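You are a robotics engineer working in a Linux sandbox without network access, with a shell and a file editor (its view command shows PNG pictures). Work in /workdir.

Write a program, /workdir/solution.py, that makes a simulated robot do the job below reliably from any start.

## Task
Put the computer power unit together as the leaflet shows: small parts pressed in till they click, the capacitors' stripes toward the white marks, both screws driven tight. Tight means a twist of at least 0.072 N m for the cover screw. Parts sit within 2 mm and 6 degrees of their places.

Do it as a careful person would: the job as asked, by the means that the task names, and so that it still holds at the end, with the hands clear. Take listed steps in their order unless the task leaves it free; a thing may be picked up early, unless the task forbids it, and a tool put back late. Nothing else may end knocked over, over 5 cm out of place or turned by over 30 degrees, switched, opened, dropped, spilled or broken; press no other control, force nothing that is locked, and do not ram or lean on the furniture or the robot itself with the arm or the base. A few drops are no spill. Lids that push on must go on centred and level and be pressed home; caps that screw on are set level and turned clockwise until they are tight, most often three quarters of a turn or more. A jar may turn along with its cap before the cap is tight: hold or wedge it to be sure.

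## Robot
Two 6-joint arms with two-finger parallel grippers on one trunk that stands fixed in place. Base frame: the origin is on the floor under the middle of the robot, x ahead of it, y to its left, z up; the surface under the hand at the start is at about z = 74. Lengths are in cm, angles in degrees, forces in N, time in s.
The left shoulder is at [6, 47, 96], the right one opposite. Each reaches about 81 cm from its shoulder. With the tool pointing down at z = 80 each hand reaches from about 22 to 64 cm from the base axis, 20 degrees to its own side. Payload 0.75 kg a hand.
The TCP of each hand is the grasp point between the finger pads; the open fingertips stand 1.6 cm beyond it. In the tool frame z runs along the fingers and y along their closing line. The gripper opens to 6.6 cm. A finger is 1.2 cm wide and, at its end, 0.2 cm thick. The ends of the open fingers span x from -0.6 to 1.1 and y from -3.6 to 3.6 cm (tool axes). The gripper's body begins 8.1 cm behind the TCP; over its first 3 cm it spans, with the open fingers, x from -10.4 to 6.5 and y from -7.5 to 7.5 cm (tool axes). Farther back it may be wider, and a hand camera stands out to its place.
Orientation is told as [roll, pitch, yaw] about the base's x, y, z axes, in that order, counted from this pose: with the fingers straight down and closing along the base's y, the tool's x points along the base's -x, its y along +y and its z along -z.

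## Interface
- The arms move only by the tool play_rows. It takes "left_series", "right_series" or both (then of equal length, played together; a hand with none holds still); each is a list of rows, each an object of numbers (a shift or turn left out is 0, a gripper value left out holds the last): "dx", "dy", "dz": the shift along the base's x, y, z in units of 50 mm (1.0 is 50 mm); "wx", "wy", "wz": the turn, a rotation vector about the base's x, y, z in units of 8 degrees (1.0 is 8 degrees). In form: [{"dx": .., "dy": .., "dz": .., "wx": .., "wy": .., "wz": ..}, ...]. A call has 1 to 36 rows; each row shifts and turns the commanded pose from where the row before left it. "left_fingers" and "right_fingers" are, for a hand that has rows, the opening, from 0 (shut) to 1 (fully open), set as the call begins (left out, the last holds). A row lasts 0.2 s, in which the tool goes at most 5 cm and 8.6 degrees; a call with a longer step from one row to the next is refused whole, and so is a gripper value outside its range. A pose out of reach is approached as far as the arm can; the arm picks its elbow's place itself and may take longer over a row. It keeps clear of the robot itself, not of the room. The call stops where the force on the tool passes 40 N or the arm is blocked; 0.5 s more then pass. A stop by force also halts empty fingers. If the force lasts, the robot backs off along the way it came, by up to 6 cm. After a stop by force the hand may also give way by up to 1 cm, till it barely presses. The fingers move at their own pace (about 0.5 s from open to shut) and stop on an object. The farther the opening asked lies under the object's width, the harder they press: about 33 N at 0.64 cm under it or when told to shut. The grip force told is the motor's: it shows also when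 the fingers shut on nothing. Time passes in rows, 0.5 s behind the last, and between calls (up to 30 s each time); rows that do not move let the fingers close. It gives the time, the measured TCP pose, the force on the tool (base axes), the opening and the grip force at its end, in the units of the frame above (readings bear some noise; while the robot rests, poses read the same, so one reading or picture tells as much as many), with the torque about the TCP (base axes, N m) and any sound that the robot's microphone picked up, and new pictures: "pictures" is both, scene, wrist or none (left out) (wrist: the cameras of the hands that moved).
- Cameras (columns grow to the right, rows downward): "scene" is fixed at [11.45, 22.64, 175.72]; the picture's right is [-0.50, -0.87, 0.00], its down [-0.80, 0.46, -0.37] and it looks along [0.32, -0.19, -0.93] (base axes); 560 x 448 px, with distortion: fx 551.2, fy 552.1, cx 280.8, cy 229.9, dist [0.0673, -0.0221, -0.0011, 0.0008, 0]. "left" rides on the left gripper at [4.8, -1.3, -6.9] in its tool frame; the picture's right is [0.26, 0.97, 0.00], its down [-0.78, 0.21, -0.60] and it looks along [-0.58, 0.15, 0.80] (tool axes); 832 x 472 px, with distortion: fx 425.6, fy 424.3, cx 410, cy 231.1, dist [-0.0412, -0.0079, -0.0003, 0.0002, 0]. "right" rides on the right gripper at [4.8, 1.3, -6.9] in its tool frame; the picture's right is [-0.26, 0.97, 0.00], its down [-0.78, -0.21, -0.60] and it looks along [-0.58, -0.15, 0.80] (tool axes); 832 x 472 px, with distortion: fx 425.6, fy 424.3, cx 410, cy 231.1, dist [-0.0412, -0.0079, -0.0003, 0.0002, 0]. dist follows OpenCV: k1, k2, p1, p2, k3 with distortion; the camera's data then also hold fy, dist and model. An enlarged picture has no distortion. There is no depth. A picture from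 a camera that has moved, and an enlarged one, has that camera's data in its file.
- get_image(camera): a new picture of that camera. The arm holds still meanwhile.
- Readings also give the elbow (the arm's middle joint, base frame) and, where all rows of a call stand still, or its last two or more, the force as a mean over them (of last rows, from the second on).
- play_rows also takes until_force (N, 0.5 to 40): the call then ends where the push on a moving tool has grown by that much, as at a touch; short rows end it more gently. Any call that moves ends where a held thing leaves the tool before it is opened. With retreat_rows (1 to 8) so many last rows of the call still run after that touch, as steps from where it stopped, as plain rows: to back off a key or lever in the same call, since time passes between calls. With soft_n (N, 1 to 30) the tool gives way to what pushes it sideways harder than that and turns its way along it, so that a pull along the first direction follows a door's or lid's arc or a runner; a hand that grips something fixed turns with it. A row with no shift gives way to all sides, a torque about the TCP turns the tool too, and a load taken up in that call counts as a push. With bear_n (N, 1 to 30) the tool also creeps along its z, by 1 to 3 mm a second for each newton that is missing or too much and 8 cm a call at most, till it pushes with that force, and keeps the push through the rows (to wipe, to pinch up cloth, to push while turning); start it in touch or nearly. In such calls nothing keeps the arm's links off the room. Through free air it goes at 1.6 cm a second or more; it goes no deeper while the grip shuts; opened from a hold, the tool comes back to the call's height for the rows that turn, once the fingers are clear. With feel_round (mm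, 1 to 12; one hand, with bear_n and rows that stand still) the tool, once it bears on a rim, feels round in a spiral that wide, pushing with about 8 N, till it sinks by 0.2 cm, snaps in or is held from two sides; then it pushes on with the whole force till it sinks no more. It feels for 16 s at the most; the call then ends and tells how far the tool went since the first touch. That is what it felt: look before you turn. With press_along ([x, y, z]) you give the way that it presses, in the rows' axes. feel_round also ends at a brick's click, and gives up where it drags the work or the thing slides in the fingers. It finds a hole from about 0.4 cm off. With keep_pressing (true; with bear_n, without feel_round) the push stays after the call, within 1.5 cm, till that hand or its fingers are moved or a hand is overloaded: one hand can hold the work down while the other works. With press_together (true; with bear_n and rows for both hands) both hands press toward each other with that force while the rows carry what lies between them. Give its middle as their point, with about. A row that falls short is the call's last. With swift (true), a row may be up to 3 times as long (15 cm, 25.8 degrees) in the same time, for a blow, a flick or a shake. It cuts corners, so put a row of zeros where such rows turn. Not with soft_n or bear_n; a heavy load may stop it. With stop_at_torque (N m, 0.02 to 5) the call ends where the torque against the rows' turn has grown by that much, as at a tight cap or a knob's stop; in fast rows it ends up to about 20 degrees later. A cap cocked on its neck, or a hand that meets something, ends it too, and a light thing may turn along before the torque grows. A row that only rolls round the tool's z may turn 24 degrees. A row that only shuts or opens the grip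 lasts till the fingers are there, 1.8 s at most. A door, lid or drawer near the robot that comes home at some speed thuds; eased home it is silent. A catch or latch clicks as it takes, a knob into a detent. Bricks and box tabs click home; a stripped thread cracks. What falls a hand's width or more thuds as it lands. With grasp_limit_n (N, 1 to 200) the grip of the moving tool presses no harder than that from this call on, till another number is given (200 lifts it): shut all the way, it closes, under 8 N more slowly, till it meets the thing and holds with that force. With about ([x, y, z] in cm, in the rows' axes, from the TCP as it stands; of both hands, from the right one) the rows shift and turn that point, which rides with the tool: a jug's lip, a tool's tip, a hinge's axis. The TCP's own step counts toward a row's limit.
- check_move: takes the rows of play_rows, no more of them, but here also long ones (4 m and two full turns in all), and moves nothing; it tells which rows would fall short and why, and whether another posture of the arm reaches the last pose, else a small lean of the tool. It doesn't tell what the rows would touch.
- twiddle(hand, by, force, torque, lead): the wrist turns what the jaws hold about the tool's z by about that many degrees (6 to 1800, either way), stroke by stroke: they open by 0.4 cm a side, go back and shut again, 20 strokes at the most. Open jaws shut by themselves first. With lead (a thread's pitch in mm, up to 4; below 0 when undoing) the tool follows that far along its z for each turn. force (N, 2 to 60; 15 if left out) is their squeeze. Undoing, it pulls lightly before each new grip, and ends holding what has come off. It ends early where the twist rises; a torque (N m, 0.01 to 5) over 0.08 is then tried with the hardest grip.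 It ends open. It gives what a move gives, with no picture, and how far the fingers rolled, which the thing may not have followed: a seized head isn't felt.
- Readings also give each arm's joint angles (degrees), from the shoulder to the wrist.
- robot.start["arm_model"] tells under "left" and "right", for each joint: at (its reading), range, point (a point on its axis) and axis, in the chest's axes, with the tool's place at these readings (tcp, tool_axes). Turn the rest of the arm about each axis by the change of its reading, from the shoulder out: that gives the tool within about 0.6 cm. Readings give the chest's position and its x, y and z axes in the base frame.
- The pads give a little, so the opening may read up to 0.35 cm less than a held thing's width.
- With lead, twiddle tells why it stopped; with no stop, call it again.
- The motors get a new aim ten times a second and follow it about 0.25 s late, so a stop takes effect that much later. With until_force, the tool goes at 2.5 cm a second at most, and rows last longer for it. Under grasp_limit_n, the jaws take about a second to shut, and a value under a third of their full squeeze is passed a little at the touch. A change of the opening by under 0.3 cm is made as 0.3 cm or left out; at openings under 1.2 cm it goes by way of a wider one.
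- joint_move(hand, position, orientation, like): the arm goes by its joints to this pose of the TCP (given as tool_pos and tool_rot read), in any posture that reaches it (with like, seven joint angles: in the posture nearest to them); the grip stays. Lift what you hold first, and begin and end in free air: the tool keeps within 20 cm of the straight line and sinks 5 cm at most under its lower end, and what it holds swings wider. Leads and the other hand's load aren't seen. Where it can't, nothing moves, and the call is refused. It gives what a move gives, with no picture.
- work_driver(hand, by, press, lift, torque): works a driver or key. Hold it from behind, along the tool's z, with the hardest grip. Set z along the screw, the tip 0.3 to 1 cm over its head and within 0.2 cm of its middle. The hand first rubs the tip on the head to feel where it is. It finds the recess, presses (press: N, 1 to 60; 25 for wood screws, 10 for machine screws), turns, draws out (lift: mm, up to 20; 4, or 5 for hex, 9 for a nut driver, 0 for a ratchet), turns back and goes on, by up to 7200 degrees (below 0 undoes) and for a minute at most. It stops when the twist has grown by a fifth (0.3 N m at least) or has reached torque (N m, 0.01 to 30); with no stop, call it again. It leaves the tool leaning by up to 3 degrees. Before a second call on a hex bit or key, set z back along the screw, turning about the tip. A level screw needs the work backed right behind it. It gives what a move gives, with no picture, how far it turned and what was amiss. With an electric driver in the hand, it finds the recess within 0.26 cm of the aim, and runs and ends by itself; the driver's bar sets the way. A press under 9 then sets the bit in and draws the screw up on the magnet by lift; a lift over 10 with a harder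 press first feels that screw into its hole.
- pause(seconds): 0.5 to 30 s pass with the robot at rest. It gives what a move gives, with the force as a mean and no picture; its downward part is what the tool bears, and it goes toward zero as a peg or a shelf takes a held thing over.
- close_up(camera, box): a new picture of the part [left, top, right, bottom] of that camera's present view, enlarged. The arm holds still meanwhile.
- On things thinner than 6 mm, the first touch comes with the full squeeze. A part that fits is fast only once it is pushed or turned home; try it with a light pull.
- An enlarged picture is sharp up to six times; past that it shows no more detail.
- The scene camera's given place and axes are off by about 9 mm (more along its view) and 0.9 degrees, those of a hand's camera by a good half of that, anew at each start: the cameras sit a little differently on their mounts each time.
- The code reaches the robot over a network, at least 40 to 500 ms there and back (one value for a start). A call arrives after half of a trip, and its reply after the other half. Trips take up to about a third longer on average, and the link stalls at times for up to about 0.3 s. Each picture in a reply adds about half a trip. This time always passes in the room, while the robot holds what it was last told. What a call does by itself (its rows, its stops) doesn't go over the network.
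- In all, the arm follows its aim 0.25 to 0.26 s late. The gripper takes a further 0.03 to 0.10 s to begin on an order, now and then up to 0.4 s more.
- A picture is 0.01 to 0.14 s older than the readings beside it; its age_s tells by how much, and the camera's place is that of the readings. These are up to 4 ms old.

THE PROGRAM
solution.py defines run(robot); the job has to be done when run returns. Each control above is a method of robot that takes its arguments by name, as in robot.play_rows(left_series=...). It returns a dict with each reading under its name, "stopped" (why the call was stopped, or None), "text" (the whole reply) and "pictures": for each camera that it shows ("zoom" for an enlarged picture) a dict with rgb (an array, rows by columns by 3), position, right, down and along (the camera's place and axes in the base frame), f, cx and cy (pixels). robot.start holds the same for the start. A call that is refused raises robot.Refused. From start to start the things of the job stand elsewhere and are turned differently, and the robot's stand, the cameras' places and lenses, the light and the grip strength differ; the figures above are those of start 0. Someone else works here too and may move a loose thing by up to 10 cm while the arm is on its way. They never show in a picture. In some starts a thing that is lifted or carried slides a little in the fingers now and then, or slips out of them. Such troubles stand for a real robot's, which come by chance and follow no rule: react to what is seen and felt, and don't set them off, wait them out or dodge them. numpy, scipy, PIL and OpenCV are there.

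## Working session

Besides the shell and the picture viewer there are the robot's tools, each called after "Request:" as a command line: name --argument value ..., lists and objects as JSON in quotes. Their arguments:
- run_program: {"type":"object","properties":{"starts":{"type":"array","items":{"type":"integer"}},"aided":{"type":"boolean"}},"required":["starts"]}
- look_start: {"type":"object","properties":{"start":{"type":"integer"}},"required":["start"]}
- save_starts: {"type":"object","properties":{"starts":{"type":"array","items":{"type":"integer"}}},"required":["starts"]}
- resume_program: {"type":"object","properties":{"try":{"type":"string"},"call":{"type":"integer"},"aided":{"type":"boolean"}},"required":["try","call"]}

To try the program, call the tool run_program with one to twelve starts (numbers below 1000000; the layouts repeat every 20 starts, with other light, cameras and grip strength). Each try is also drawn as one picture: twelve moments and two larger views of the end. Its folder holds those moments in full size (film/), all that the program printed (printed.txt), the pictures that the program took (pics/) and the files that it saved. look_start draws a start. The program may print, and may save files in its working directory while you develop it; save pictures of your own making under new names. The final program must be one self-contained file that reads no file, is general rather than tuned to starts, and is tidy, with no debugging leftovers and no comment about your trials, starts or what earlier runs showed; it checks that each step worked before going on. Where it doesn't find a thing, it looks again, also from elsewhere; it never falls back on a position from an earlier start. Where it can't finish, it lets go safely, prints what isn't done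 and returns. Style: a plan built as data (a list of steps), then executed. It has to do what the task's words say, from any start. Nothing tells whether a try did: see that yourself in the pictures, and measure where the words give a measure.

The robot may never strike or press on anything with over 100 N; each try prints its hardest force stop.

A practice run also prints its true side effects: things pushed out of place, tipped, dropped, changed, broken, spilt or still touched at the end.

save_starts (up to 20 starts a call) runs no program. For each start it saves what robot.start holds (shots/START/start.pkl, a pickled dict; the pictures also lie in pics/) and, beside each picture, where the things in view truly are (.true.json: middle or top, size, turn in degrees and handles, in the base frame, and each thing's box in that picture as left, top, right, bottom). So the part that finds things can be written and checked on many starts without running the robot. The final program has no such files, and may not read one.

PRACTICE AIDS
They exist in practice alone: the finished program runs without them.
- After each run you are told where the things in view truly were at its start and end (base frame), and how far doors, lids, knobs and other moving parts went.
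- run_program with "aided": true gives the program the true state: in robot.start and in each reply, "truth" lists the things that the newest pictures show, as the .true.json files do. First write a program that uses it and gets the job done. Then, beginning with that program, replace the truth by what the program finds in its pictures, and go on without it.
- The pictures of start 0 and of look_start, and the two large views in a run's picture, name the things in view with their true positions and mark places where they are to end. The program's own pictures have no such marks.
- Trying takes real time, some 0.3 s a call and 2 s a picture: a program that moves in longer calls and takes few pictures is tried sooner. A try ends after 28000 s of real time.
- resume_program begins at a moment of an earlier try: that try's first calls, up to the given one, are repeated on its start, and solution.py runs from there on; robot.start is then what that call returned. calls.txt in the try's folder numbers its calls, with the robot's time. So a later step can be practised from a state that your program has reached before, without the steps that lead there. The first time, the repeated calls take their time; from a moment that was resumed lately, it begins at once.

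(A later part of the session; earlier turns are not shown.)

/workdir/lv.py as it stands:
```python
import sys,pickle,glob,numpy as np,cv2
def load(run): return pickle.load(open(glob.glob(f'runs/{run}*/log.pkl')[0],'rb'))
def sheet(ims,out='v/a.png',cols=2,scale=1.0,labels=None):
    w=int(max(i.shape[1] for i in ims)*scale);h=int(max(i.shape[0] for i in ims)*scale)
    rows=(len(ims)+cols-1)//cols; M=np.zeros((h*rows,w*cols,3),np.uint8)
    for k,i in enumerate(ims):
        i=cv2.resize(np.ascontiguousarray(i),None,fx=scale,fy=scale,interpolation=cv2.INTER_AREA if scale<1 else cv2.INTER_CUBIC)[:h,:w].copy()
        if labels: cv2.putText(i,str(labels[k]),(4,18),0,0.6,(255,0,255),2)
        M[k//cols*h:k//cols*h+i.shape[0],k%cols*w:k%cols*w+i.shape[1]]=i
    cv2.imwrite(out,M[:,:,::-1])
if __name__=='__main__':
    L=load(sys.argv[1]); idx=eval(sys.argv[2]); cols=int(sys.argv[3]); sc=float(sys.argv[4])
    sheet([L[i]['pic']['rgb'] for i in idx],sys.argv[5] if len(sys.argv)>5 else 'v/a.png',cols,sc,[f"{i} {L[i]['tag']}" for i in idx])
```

```bash
cd /workdir && ls -la src dev && wc -l src/*.py
```

```text
dev:
total 328
drwxr-xr-x 2 agent agent  4096 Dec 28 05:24 .
drwxr-xr-x 9 agent agent  4096 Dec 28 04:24 ..
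-rw-r--r-- 1 agent agent  1418 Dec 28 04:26 C0.pkl
-rw-r--r-- 1 agent agent  8559 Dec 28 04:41 c_models_0.py
-rw-r--r-- 1 agent agent  3807 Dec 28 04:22 collect1.py
-rw-r--r-- 1 agent agent  1621 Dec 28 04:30 collect2.py
-rw-r--r-- 1 agent agent  1412 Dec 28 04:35 data1.py
-rw-r--r-- 1 agent agent  1947 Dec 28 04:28 devlib.py
-rw-r--r-- 1 agent agent  1162 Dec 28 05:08 env.py
-rw-r--r-- 1 agent agent   889 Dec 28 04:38 fits006.py
-rw-r--r-- 1 agent agent  1368 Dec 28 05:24 hooks.py
-rw-r--r-- 1 agent agent   797 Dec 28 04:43 mounts.pkl
-rw-r--r-- 1 agent agent   457 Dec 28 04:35 mounts1.pkl
-rw-r--r-- 1 agent agent  1497 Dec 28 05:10 off.py
-rw-r--r-- 1 agent agent  1398 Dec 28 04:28 ortho.py
-rw-r--r-- 1 agent agent  2699 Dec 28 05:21 plansim.py
-rw-r--r-- 1 agent agent  3916 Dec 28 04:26 pnp0.py
-rw-r--r-- 1 agent agent  1064 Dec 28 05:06 rec.py
-rw-r--r-- 1 agent agent   278 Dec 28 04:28 scenecam1.pkl
-rw-r--r-- 1 agent agent 98758 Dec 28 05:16 survey.pkl
-rw-r--r-- 1 agent agent  7932 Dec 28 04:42 tools006.pkl
-rw-r--r-- 1 agent agent 26801 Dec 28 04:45 true006.pkl
-rw-r--r-- 1 agent agent 80140 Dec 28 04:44 true008.pkl
-rw-r--r-- 1 agent agent  5136 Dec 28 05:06 tune.py
-rw-r--r-- 1 agent agent  2114 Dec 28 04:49 x1.py
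-rw-r--r-- 1 agent agent  1397 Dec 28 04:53 x2.py
-rw-r--r-- 1 agent agent  3311 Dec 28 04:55 x3.py
-rw-r--r-- 1 agent agent  2334 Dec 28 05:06 x4.py
-rw-r--r-- 1 agent agent  2065 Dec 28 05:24 x5.py

src:
total 116
drwxr-xr-x 2 agent agent  4096 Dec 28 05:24 .
drwxr-xr-x 9 agent agent  4096 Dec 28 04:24 ..
-rw-r--r-- 1 agent agent  4371 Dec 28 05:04 a_geom.py
-rw-r--r-- 1 agent agent  4977 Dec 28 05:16 b_mesh.py
-rw-r--r-- 1 agent agent  8984 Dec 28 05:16 c_models.py
-rw-r--r-- 1 agent agent 19752 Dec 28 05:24 d_vision.py
-rw-r--r-- 1 agent agent  6514 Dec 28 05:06 e_arm.py
-rw-r--r-- 1 agent agent  7833 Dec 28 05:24 f_terrain.py
-rw-r--r-- 1 agent agent  9363 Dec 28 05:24 g_scene.py
-rw-r--r-- 1 agent agent  9207 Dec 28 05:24 h_search.py
-rw-r--r-- 1 agent agent  6736 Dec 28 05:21 i_grasp.py
-rw-r--r-- 1 agent agent  9341 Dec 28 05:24 j_skills.py
  127 src/a_geom.py
  110 src/b_mesh.py
  171 src/c_models.py
  361 src/d_vision.py
  146 src/e_arm.py
  151 src/f_terrain.py
  174 src/g_scene.py
  177 src/h_search.py
  116 src/i_grasp.py
  200 src/j_skills.py
 1733 total
```

```bash
cd /workdir && cat src/a_geom.py src/e_arm.py
```

```text
import math

import cv2
import numpy as np
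from scipy.spatial.transform import Rotation

# ---------------------------------------------------------------- geometry
# Lengths are in cm and angles in degrees; a pose is a 4 x 4 matrix.

X, Y, Z = np.eye(3)


def turn(vector):
    """Rotation matrix of a rotation vector."""
    return cv2.Rodrigues(np.radians(np.asarray(vector, float)))[0]


def turn_vector(matrix):
    return Rotation.from_matrix(matrix[:3, :3]).as_rotvec(degrees=True)


def pose(position=(0, 0, 0), rotation=None):
    result = np.eye(4)
    result[:3, 3] = position
    if rotation is not None:
        result[:3, :3] = rotation
    return result


def inverse(p):
    return pose(-p[:3, :3].T @ p[:3, 3], p[:3, :3].T)


def carry(p, points):
    return np.asarray(points, float) @ p[:3, :3].T + p[:3, 3]


def shifted(p, shift):
    return pose(p[:3, 3] + shift, p[:3, :3])


def nudged(p, step):
    """The pose shifted by step[:3] and turned about its own origin by step[3:]."""
    return pose(p[:3, 3] + step[:3], turn(step[3:]) @ p[:3, :3])


def gap(a, b):
    """The step that takes pose a to pose b."""
    return np.r_[b[:3, 3] - a[:3, 3], turn_vector(b[:3, :3] @ a[:3, :3].T)]


def norm(vector):
    return float(np.linalg.norm(vector))


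def unit(vector):
    return np.asarray(vector, float) / max(norm(vector), 1e-12)


def wrapped(angle):
    return (angle + 180.0) % 360.0 - 180.0


def heading(vector):
    return math.degrees(math.atan2(vector[1], vector[0]))


DOWN = turn(180 * Y)


def tool_rotation(yaw, lean=0.0, roll=0.0):
    """Fingers down, turned by yaw; a lean over 0 lowers the camera's side."""
    return turn(yaw * Z) @ turn(-lean * Y) @ turn(roll * X) @ DOWN


# ---------------------------------------------------------------- kinematics

UPPER_ARM, UPPER_ARM_BEND, FOREARM, HAND = 30.585, 11.227, 30.0, 19.97
JOINT_LOW = np.array([-175.0, -104.0, 2.0, -175.0, -105.0, -175.0])
JOINT_HIGH = np.array([175.0, 70.0, 178.0, 175.0, 126.0, 175.0])


class Kinematics:
    """Joint angles to tool pose and back, for one arm."""

    def __init__(self, shoulder, sense):
        self.shoulder = np.asarray(shoulder, float)
        self.sense = sense

    def chain(self, q):
        """The tool pose, and the point and axis of each joint."""
        s = self.sense
        base = turn(s * q[0] * Z)
        elbow = self.shoulder + UPPER_ARM * base @ turn((q[1] + UPPER_ARM_BEND) * Y)[:, 2]
        fore = base @ turn((q[1] + q[2]) * Y) @ turn(s * q[3] * Z)
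        wrist = elbow + FOREARM * fore[:, 2]
        tool = fore @ turn(q[4] * Y) @ turn(s * q[5] * Z)
        points = np.array([self.shoulder, self.shoulder, elbow, wrist, wrist, wrist])
        axes = np.array([s * Z, base[:, 1], base[:, 1], s * fore[:, 2], fore[:, 1], s * tool[:, 2]])
        return pose(wrist + HAND * tool[:, 2], tool), points, axes

    def forward(self, q):
        return self.chain(q)[0]

    def jacobian(self, q):
        tool, points, axes = self.chain(q)
        return np.vstack([np.radians(np.cross(axes, tool[:3, 3] - points)).T, axes.T])

    def backward(self, tools):
        """Joint angles with the elbow up for a pose or a stack of poses; NaN where out of reach."""
        wrist = tools[..., :3, 3] - HAND * tools[..., :3, 2] - self.shoulder
        reach = np.linalg.norm(wrist, axis=-1)
        reach = np.where((reach > 8.0) & (reach < UPPER_ARM + FOREARM), reach, np.nan)
        swing = np.arctan2(wrist[..., 1], wrist[..., 0])
        slope = np.arccos(wrist[..., 2] / reach)
        upper = slope - np.arccos((UPPER_ARM**2 + reach**2 - FOREARM**2) / (2 * UPPER_ARM * reach))
        lower = slope + np.arccos((FOREARM**2 + reach**2 - UPPER_ARM**2) / (2 * FOREARM * reach))
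        outward = np.stack([np.cos(swing), np.sin(swing), 0 * swing], -1)
        along = outward * np.sin(lower)[..., None] + Z * np.cos(lower)[..., None]
        across = np.cross(Z, outward)
        rest = np.stack([np.cross(across, along), across, along], -2) @ tools[..., :3, :3]
        bend = np.arccos(np.clip(rest[..., 2, 2], -1, 1))
        twist = np.arctan2(rest[..., 1, 2], rest[..., 0, 2])
        roll = np.arctan2(rest[..., 2, 1], -rest[..., 2, 0])
        upper = upper - np.radians(UPPER_ARM_BEND)
        s = self.sense
        return np.degrees(np.stack([s * swing, upper, lower - upper, s * twist, bend, s * roll], -1))
# ---------------------------------------------------------------- arms

SIDES = {'left': 1, 'right': -1}
FULL_OPENING = 6.6
ROW_SHIFT, ROW_TURN = 5.0, 8.0
FRICTION_BAND = np.array([0.3, 0.55, 0.35, 0.15, 0.12, 0.25])
GRAVITY_SAG = np.array([0.0, 0.0, -0.9, 0.0, 0.3, 0.0])
STIFFNESS = np.array([0.75, 4.6, 4.0, 0.33, 0.65, 0.18])
WANDER = np.array([0.05, 0.05, 0.05, 0.2, 0.2, 0.2])


class Trouble(Exception):
    """A step went wrong; the text tells how."""


def camera_pose(picture):
    axes = np.c_[picture['right'], picture['down'], picture['along']]
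    return pose(picture['position'], Rotation.from_matrix(axes).as_matrix())


def rows_between(start, end):
    step = gap(start, end) / np.repeat([ROW_SHIFT, ROW_TURN], 3)
    count = int(max(norm(step[:3]), norm(step[3:])) / 0.95) + 1
    return [dict(zip(('dx', 'dy', 'dz', 'wx', 'wy', 'wz'), (step / count).tolist()))] * count


class Motors:
    """Drives an arm by its joint readings.

    A joint moves only once its command is ahead of it by its friction band. That
    lead is tracked, and is added to each move in the way that the joint has to go.
    """

    def __init__(self, robot, side):
        self.robot, self.side = robot, side
        self.kinematics = Kinematics((6.0, 47.0 * SIDES[side], 96.0), -SIDES[side])
        self.lead, self.clicks = np.zeros(6), 0
        self.read(robot.start)

    def read(self, reply):
        side = self.side
        rotation = Rotation.from_euler('xyz', reply[side + '_tool_rot'], degrees=True).as_matrix() @ DOWN
        self.reply, self.reading = reply, pose(reply[side + '_tool_pos'], rotation)
        self.joints = self.kinematics.backward(self.reading)
        self.opening = reply[side + '_gripper_width']
        self.force = np.array(reply.get(side + '_mean force', reply[side + '_force']))
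        self.clicks += 'click' in reply['text']

    def rows(self, commands):
        tools = [self.kinematics.forward(q + GRAVITY_SAG) for q in [self.joints + self.lead, *commands]]
        return [row for start, end in zip(tools, tools[1:]) for row in rows_between(start, end)]

    def play(self, commands, **options):
        """Lead the command through these joint angles; tells whether every row was played."""
        rows = self.rows(commands)
        for first in range(0, len(rows), 36):
            self.read(self.robot.play_rows(**{self.side + '_series': rows[first:first + 36]}, **options))
            if self.reply['stopped'] or 'out of reach' in self.reply['text']:
                self.lead = np.zeros(6)
                return False
        self.lead = commands[-1] - self.joints
        return True

    def follow(self, path, **options):
        """Move along these joint angles; tells whether every row was played."""
        before, commands, lead = self.joints, [], self.lead
        for start, end in zip([before, *path], path):
            lead = np.where(np.abs(end - start) > 0.02, np.sign(end - start) * FRICTION_BAND, lead)
            commands.append(end + lead)
        if not self.play(commands + commands[-1:], **options):
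            return False
        way = np.sign(lead)
        free = ((self.joints - before) * way > 0.05) & (np.abs(self.joints - path[-1]) < 0.5)
        self.lead = np.where(free, way * FRICTION_BAND, self.lead)
        return True

    def set_opening(self, width, wait=3):
        fingers = {self.side + '_fingers': float(np.clip(width / FULL_OPENING, 0, 1))}
        self.play([self.joints + self.lead] * wait, **fingers)

    def gape(self):
        """The true gap between the fingers; the reading is less while they squeeze."""
        return self.opening + 0.15 * (self.reply[self.side + '_finger_force'] > 15)

    def may_reach(self, joints):
        """Whether the robot finds this posture clear of its own body."""
        step = gap(self.reading, self.kinematics.forward(joints)) / np.repeat([ROW_SHIFT, ROW_TURN], 3)
        row = dict(zip(('dx', 'dy', 'dz', 'wx', 'wy', 'wz'), step.tolist()))
        return 'every row' in self.robot.check_move(**{self.side + '_series': [row]})['text']


class Arm(Motors):
    """An arm in the world's axes. A Kalman filter learns, from each look, where the hand truly is.

    Its state holds four errors of six numbers each: of the robot's stand, of the
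    joint readings, of the hand on the wrist, and a small rest that wanders as the arm moves.
    """

    def __init__(self, robot, side):
        self.errors, self.stand = np.zeros(24), np.eye(4)
        self.doubt = spread_of(1.5, 1.5, 1, 0.4, 0.4, 2, *[2.0] * 6, *[0.12] * 3, *[0.7] * 3, *WANDER)
        self.reading = None
        super().__init__(robot, side)
        self.mount = inverse(self.reading) @ camera_pose(robot.start['pictures'][side])

    def read(self, reply):
        before = self.reading
        super().read(reply)
        if before is not None:
            kept = math.exp(-norm(gap(before, self.reading) / np.repeat([8.0, 25.0], 3)))
            fade = np.r_[np.ones(18), np.full(6, kept)]
            self.errors *= fade
            self.doubt *= np.outer(fade, fade)
            self.doubt[18:, 18:] += (1 - kept**2) * spread_of(*WANDER)

    def ends(self):
        stand, _, hand, wander = self.errors.reshape(4, 6)
        return nudged(np.eye(4), stand) @ self.stand, nudged(np.eye(4), hand + wander)

    def tool(self, joints=None):
        stand, hand = self.ends()
        return stand @ self.kinematics.forward((self.joints if joints is None else joints) + self.errors[6:12]) @ hand

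    def joints_for(self, tools):
        stand, hand = self.ends()
        return self.kinematics.backward(inverse(stand) @ tools @ inverse(hand)) - self.errors[6:12]

    def jacobian(self, joints=None):
        joints = self.joints if joints is None else joints
        return both(self.ends()[0]) @ self.kinematics.jacobian(joints + self.errors[6:12])

    def sensitivity(self):
        tool = self.tool()
        return np.hstack([lever(tool[:3, 3]), self.jacobian(), both(tool), both(tool)])

    def belief(self):
        rows = self.sensitivity()
        return Belief(self.side, 'world', self.tool(), rows @ self.doubt @ rows.T)

    def learn(self, belief):
        """Take over what a fit made of this arm's own belief."""
        rows, before = self.sensitivity(), self.belief().spread
        gain = self.doubt @ rows.T @ np.linalg.inv(before)
        for _ in range(3):
            self.errors += gain @ gap(self.tool(), belief.mean)
        self.doubt -= gain @ (before - belief.spread) @ gain.T
```

```bash
cd /workdir && cat src/j_skills.py dev/x5.py dev/hooks.py dev/rec.py dev/env.py
```

```text
# ---------------------------------------------------------------- moving about and looking round

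PARKED = pose((28, 48, 110), tool_rotation(0))
OVERVIEWS = [pose((25, 20, 113), tool_rotation(-15, -10)), pose((30, 16, 112), tool_rotation(-5, -5))]
SURVEY_SPOTS = {'left': [(7, 30), (-8, 28), (10, 8), (-9, 6)], 'right': [(-9, -6), (10, -8), (9, -30), (-7, -22)]}
LOOSE_PARTS = ['cover', 'fan', 'capacitor 1', 'capacitor 2', 'choke', 'screw 1', 'screw 2']
VIEW_ROTATIONS = np.array([tool_rotation(yaw, lean, roll) for yaw in range(-180, 180, 20)
                           for lean in (-36, -24, -12, 0, 12, 24, 36) for roll in (-15, 0, 15)])


def for_side(tool, side):
    """A pose of the left hand in the base frame, mirrored where it is for the right one."""
    mirror = np.diag([1, SIDES[side], 1, 1])
    return mirror @ tool @ mirror


def swing_high(arm, tool):
    """Go to a pose in the base frame that lies high over the table, before anything is known."""
    raised = arm.kinematics.backward(shifted(arm.reading, max(0.0, 106 - arm.reading[2, 3]) * Z))
    raised = raised if np.isfinite(raised).all() else arm.joints - (0, 10, 0, 0, 0, 0)
    if not arm.follow([*arch(arm.joints, raised, 0), *arch(raised, arm.kinematics.backward(for_side(tool, arm.side)), 3)]):
        raise Trouble(f'the {arm.side} arm cannot move freely')


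def held_by(scene, arm):
    return next((name for name, belief in scene.beliefs.items() if belief.parent == arm.side), None)


def travel(scene, arm, goal, opening=None):
    """Take a hand to a pose by a way that is clear, once the other hand has left the bench."""
    for other in scene.arms.values():
        if other is not arm:
            park(scene, other)
    carry_to(scene, arm, goal, opening)


def park(scene, arm):
    if norm(gap(arm.reading, for_side(PARKED, arm.side))[:3]) > 8:
        carry_to(scene, arm, arm.ends()[0] @ for_side(PARKED, arm.side))


def carry_to(scene, arm, goal, opening=None):
    outline, held = hand_outline(arm.opening), held_by(scene, arm)
    if opening is not None:
        outline = np.vstack([outline, hand_outline(opening)[:2 * len(FINGER)]])
    if held:
        mesh = MESHES[kind_of(held)]
        points = carry(scene.beliefs[held].mean, surface_points(mesh, int(45 * mesh.radius))[0])
        outline = np.vstack([outline, np.c_[points, np.ones(len(points))]])
    path = way_to(arm, goal, scene.terrain(arm), outline)
    if path is None:
        raise Trouble(f'the {arm.side} hand finds no clear way')
    fingers = {} if opening is None else {arm.side + '_fingers': min(opening / FULL_OPENING, 1.0)}
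    if not arm.follow(path, **fingers):
        raise Trouble(f'the {arm.side} hand was stopped on its way')


def viewpoints(scene, arm, target, distance, slant=Z):
    """Poses from which a hand's camera sees a point from about the slant's direction, the handiest first."""
    terrain, ray = scene.terrain(arm), unit((PAD_MIDDLE, 0, FINGER_END) - arm.mount[:3, 3])
    tools = np.tile(np.eye(4), (len(VIEW_ROTATIONS), 1, 1))
    tools[:, :3, :3] = VIEW_ROTATIONS
    tools[:, :3, 3] = target - VIEW_ROTATIONS @ (arm.mount[:3, 3] + distance * ray)
    joints, askew = arm.joints_for(tools), np.degrees(np.arccos(np.clip(-VIEW_ROTATIONS @ ray @ unit(slant), -1, 1)))
    cost = strain(joints) + (askew / 18)**2 + 0.004 * np.abs(joints - arm.joints).sum(1)
    fine = np.flatnonzero(np.isfinite(cost))
    fine = fine[(terrain.clearance(tools[fine], hand_outline(FULL_OPENING), 3) > 0)
                & (terrain.forearm_clearance(arm, joints[fine]) > 0)]
    if scene.surveyed:
        fine = fine[terrain.in_sight((tools[fine] @ arm.mount)[:, :3, 3], target)]
    return [(cost[k], arm, tools[k]) for k in fine[np.argsort(cost[fine])][:4]]


def go_and_see(scene, arms, target, distance, slant=Z):
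    """Bring the handiest of these hands to where it sees a point; returns that arm, or None."""
    choices = [choice for arm in arms for choice in viewpoints(scene, arm, np.asarray(target, float), distance, slant)]
    for _, arm, tool in sorted(choices, key=lambda choice: choice[0]):
        if arm.may_reach(arm.joints_for(tool)):
            travel(scene, arm, tool, FULL_OPENING)
            return arm
    return None


def missing(scene):
    return [name for name in LOOSE_PARTS if name not in scene.beliefs]


def spot_missing(scene, arm, fit):
    if scene.registered(fit):
        given_up = set()
        for name in missing(scene):
            if kind_of(name) not in given_up and not spot_part(scene, arm, fit.views[0], name):
                given_up.add(kind_of(name))


def get_bearings(scene):
    """Calibrate each hand's camera high over the bench and find the bench with it."""
    for arm in scene.arms.values():
        if arm.side == 'right':
            swing_high(arm, PARKED)
    for arm in scene.arms.values():
        for tool in OVERVIEWS:
            swing_high(arm, tool)
            try:
                fit = scene.register(arm, scene.calibrate_camera(arm))
                break
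            except Trouble:
                if tool is OVERVIEWS[-1]:
                    raise
        spot_missing(scene, arm, fit)
        for x, y in SURVEY_SPOTS[arm.side]:
            if go_and_see(scene, [arm], (x, y, 0), 27):
                spot_missing(scene, arm, scene.look(arm))
        park(scene, arm)
    scene.surveyed = True


# ---------------------------------------------------------------- handling


def tip_error(arm, goal, point):
    """The step that is left to the goal, for a point given in the tool's axes."""
    return gap(arm.tool() @ pose(point), goal @ pose(point))


def glide(arm, goal, pace=0.5):
    """Move the hand straight to a pose nearby."""
    path = straight(arm, arm.tool(), goal, pace)
    if not np.isfinite(path).all():
        raise Trouble(f'the {arm.side} hand cannot reach that far')
    return arm.follow(path)


def trim(arm, goal, point, tolerance):
    """Bring a point of the hand over its goal. The last millimetres are made with the wrist, which is finest."""
    for _ in range(7):
        error = tip_error(arm, goal, point)
        if norm(error[:2]) > 0.3 or abs(error[2]) > 0.25 or norm(error[3:]) > 1.5:
            if not glide(arm, goal):
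                break
        elif norm(error[:2]) > tolerance:
            weights = np.array([1, 1, 0.15, 0.02, 0.02, 0.05])
            wrist = (lever(arm.tool()[:3, :3] @ point) @ arm.jacobian())[:, 3:]
            step = np.linalg.lstsq(wrist * weights[:, None], error * weights, rcond=None)[0]
            arm.follow([arm.joints + np.r_[0, 0, 0, 0.8 * step]])
        else:
            break
    return tip_error(arm, goal, point)


def widest_opening(scene, arm, tool, grasp, most, terrain):
    for play in np.arange(most, LEAST_PLAY, -0.1):
        opening = min(grasp.width + 2 * play, FULL_OPENING)
        raised = hand_outline(opening) - np.outer(hand_outline(opening)[:, 3] == 0, (0, 0, 0.16, 0))
        if terrain.clearance(tool[None], raised, 1)[0] > 0:
            return opening
    return min(grasp.width + 2 * LEAST_PLAY, FULL_OPENING)


def pick(scene, arm, name, grasp):
    """Take a part and lift it clear of its place."""
    def goal():
        return scene.pose_of(name) @ grasp.tool

    pinch = carry(inverse(grasp.tool), grasp.point)
    opening = widest_opening(scene, arm, goal(), grasp, 0.8, scene.terrain(arm))
    travel(scene, arm, shifted(goal(), 3.5 * Z), opening)
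    for height, wide in ((1.2, True), (0.0, False)):
        fit = scene.look(arm, scene.outline_of(name, 2.5), wide)
        if fit.support(name)[0] < 0.5:
            raise Trouble(f'the {name} is not where it was')
        glide(arm, shifted(goal(), (height + 0.25) * Z))
        error = trim(arm, shifted(goal(), height * Z), pinch, 0.06)
    print('  pick error', error, 'opening', opening)
    arm.set_opening(0.0, 5)
    print('  grip', arm.opening, arm.reply[arm.side + '_finger_force'])
    if not -0.45 < arm.opening - grasp.width < 0.25 or arm.opening < 0.05:
        raise Trouble(f'the fingers did not close on the {name}')
    before = inverse(arm.tool()) @ scene.pose_of(name)
    middle = carry(before, grasp.point)
    rotation = turn(np.degrees(np.cross(before[:3, :3] @ grasp.axis, Y))) @ before[:3, :3]
    in_hand = pose(middle * (1, 0, 1) - rotation @ grasp.point, rotation)
    scene.beliefs[name] = Belief(name, arm.side, in_hand, grip_doubt(in_hand, pinch, 1.0))
    if not glide(arm, shifted(arm.tool(), 3.0 * Z)):
        raise Trouble(f'the {name} does not come up')


def grip_doubt(in_hand, pinch, scale):
    """How far a part may have shifted between the fingers, and turned about where they pinch it."""
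    to_origin = lever(in_hand[:3, 3] - pinch)
    return to_origin @ spread_of(*(scale * np.array([0.08, 0.03, 0.08, 0.7, 3.0, 0.7]))) @ to_origin.T


def see_held(scene, arm, name, pinch, around, wide):
    """Look at a held part together with what lies around its goal."""
    belief = scene.beliefs[name]
    scene.beliefs[name] = belief._replace(spread=belief.spread + grip_doubt(belief.mean, pinch, 0.7))
    fit = scene.look(arm, np.vstack([scene.outline_of(name, 0.5), around]), wide, held=name)
    print('  held', name, np.array(fit.support(name)), gap(belief.mean, scene.beliefs[name].mean), 'bg', np.array(fit.support('world', 'case', 'board')))
    return fit
def run(robot):
    robot=Recorder(robot); instrument(robot)
    try:
        S=Scene(robot); get_bearings(S); print('missing',missing(S))
        for n in S.beliefs: print(n,carry(S.pose_of(n),MESHES[kind_of(n)].middle),'%.0f'%heading(S.pose_of(n)[:3,0]),end='; ')
        snapshot(S,'surveyed')
        seat=S.pose_of('case')@pose(BOARD_SEAT)
        m,c=plan_move(S,'board',seat[None],8.9,[]); a=m.arm; pinch=carry(inverse(m.grasp.tool),m.grasp.point)
        pick(S,a,'board',m.grasp); see_held(S,a,'board',pinch,np.zeros((0,3)),True)
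        snapshot(S,'picked')
        goal=lambda dy,dz: shifted(S.pose_of('case')@pose(BOARD_SEAT),(0,dy,dz))@inverse(S.beliefs['board'].mean)
        pt=lambda: S.beliefs['board'].mean[:3,3]
        travel(S,a,goal(-0.5,8.6))
        for dy,dz,lk in ((-0.5,8.0,1),(-0.5,6.2,1),(0.1,4.8,0),(0.1,2.5,1),(0,1.3,1),(0,0.8,0),(0,0.5,0),(0,0.2,0),(0,0,0),(0,-0.2,1)):
            glide(a,goal(dy,dz)); e0=tip_error(a,goal(dy,dz),pt())
            if lk and dz>0: see_held(S,a,'board',pinch,S.outline_of('case'),False)
            e=trim(a,goal(dy,dz),pt(),0.05) if dz>1 else e0
            print(dz,'e0',e0[:3],'e',e,'F',a.force,a.clicks)
        see_held(S,a,'board',pinch,S.outline_of('case'),False); print('rel',gap(S.pose_of('case')@pose(BOARD_SEAT),S.pose_of('board')))
        q0=a.joints+a.lead; J=(lever(a.tool()[:3,:3]@pinch)@a.jacobian())[:3]
        for F in (4,8,12,16,20,0):
            ok=a.play([q0+np.degrees(J).T@(0,0,-F)/100/STIFFNESS]*3); print(F,ok,tip_error(a,goal(0,0),pt()),a.force,a.clicks)
            if not ok: break
        print(a.reply['text'][-400:])
        see_held(S,a,'board',pinch,S.outline_of('case'),False); print('rel',gap(S.pose_of('case')@pose(BOARD_SEAT),S.pose_of('board')))
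        a.set_opening(4.0); S.put('board','case',S.pose_of('board'),(.1,.1,.1,1,1,1)); glide(a,shifted(a.tool(),5*Z)); S.look(a,S.outline_of('board'))
        print('rel',gap(S.pose_of('case')@pose(BOARD_SEAT),S.pose_of('board'))); snapshot(S,'board')
    except Exception: traceback.print_exc()
    robot.save()
def instrument(robot):
    old=Scene.adopt
    def adopt(S,arm,fit):
        robot.note('look',side=arm.side,poses=fit.poses,before=S.poses(),mount=arm.mount,gape=arm.gape(),pics=[v.index for v in fit.views],support={n:fit.support(n) for n in fit.poses},parents={n:b.parent for n,b in S.beliefs.items()})
        old(S,arm,fit)
    Scene.adopt=adopt
    init=View.__init__
    def vinit(v,picture,*a,**k): init(v,picture,*a,**k); v.index=picture.get('index')
    View.__init__=vinit
def snapshot(S,tag):
    st=dict(beliefs={n:tuple(b) for n,b in S.beliefs.items()},extra={k:v for k,v in vars(S).items() if k not in('robot','arms','beliefs')},
            arms={s:{k:v for k,v in vars(a).items() if k not in('robot','kinematics','reply')} for s,a in S.arms.items()},
            wide={s:{k:(v[:0] if k=='rgb' and 0 else v) for k,v in S.robot.start['pictures'][s].items() if k!='rgb'} for s in S.arms})
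    S.robot.note('snap',name=tag,state=st); print('SNAP',tag,'call',len(S.robot.log)+S.robot.base,flush=True)
def restore(robot,st):
    robot.start=dict(robot.start); robot.start['pictures']={s:dict(p,rgb=np.zeros((472,832,3),np.uint8)) for s,p in st['wide'].items()}
    S=Scene(robot); S.beliefs={n:Belief(*b) for n,b in st['beliefs'].items()}; vars(S).update(st['extra'])
    for s,a in S.arms.items(): vars(a).update(st['arms'][s])
    return S
Recorder.base=0
import pickle,time,traceback,copy
np.set_printoptions(precision=2,suppress=True,linewidth=200)
class Recorder:
    def __init__(s,robot):
        s.robot=robot; s.start=robot.start; s.Refused=robot.Refused; s.log=[]; s.notes=[]; s.npic=0; s.t0=time.time(); s.inside=0
    def __getattr__(s,name):
        if name.startswith('__'): raise AttributeError(name)
        def call(**k):
            t=time.time(); r=getattr(s.robot,name)(**k); s.inside+=time.time()-t
            for p in (r.get('pictures') or {}).values(): p['index']=s.npic; s.npic+=1
            s.log.append((name,k,slim(r))); return r
        return call
    def note(s,tag,**k): s.notes.append(dict(tag=tag,call=len(s.log),**copy.deepcopy(k)))
    def save(s):
        pickle.dump(dict(start=slim(s.start),log=s.log,notes=s.notes),open('rec.pkl','wb'))
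        print('calls',len(s.log),'pics',s.npic,'real %.0f s, robot %.0f s'%(time.time()-s.t0,s.inside))
def slim(r):
    r=dict(r); r['pictures']={c:{k:v for k,v in p.items() if k!='rgb'} for c,p in (r.get('pictures') or {}).items()}; return r
import sys,glob,pickle,time
for _f in sorted(glob.glob('/workdir/src/*.py')): exec(compile(open(_f).read(),_f,'exec'))
exec(open('/workdir/dev/ortho.py').read())
sys.path.insert(0,'/workdir')
from lv import load,sheet
np.set_printoptions(precision=2,suppress=True,linewidth=200)
def campose(p,W): return pose(p['position']-np.array(W),Rotation.from_matrix(np.c_[p['right'],p['down'],p['along']]).as_matrix())
def readpose(r,h): return pose(r[h+'_tool_pos'],Rotation.from_euler('xyz',r[h+'_tool_rot'],degrees=True).as_matrix()@DOWN)
def loadrec(run):
    d=sorted(glob.glob(f'/workdir/runs/{run}*'))[0]; R=pickle.load(open(d+'/rec.pkl','rb')); R['dir']=d
    R['files']=[f for f in sorted(glob.glob(d+'/pics/*.png'),key=lambda f:int(f.split('/')[-1].split('_')[0])) if not f.split('/')[-1].startswith('000')]
    for c,p in R['start']['pictures'].items():
        try: p['rgb']=cv2.imread(f'{d}/pics/000_{c}.png')[:,:,::-1]
        except Exception: pass
    return R
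def picof(R,p):
    if isinstance(p,int): p=[q for n,k,r in R['log'] for q in r['pictures'].values()][p]
    return dict(p,rgb=np.ascontiguousarray(cv2.imread(R['files'][p['index']])[:,:,::-1]))
```

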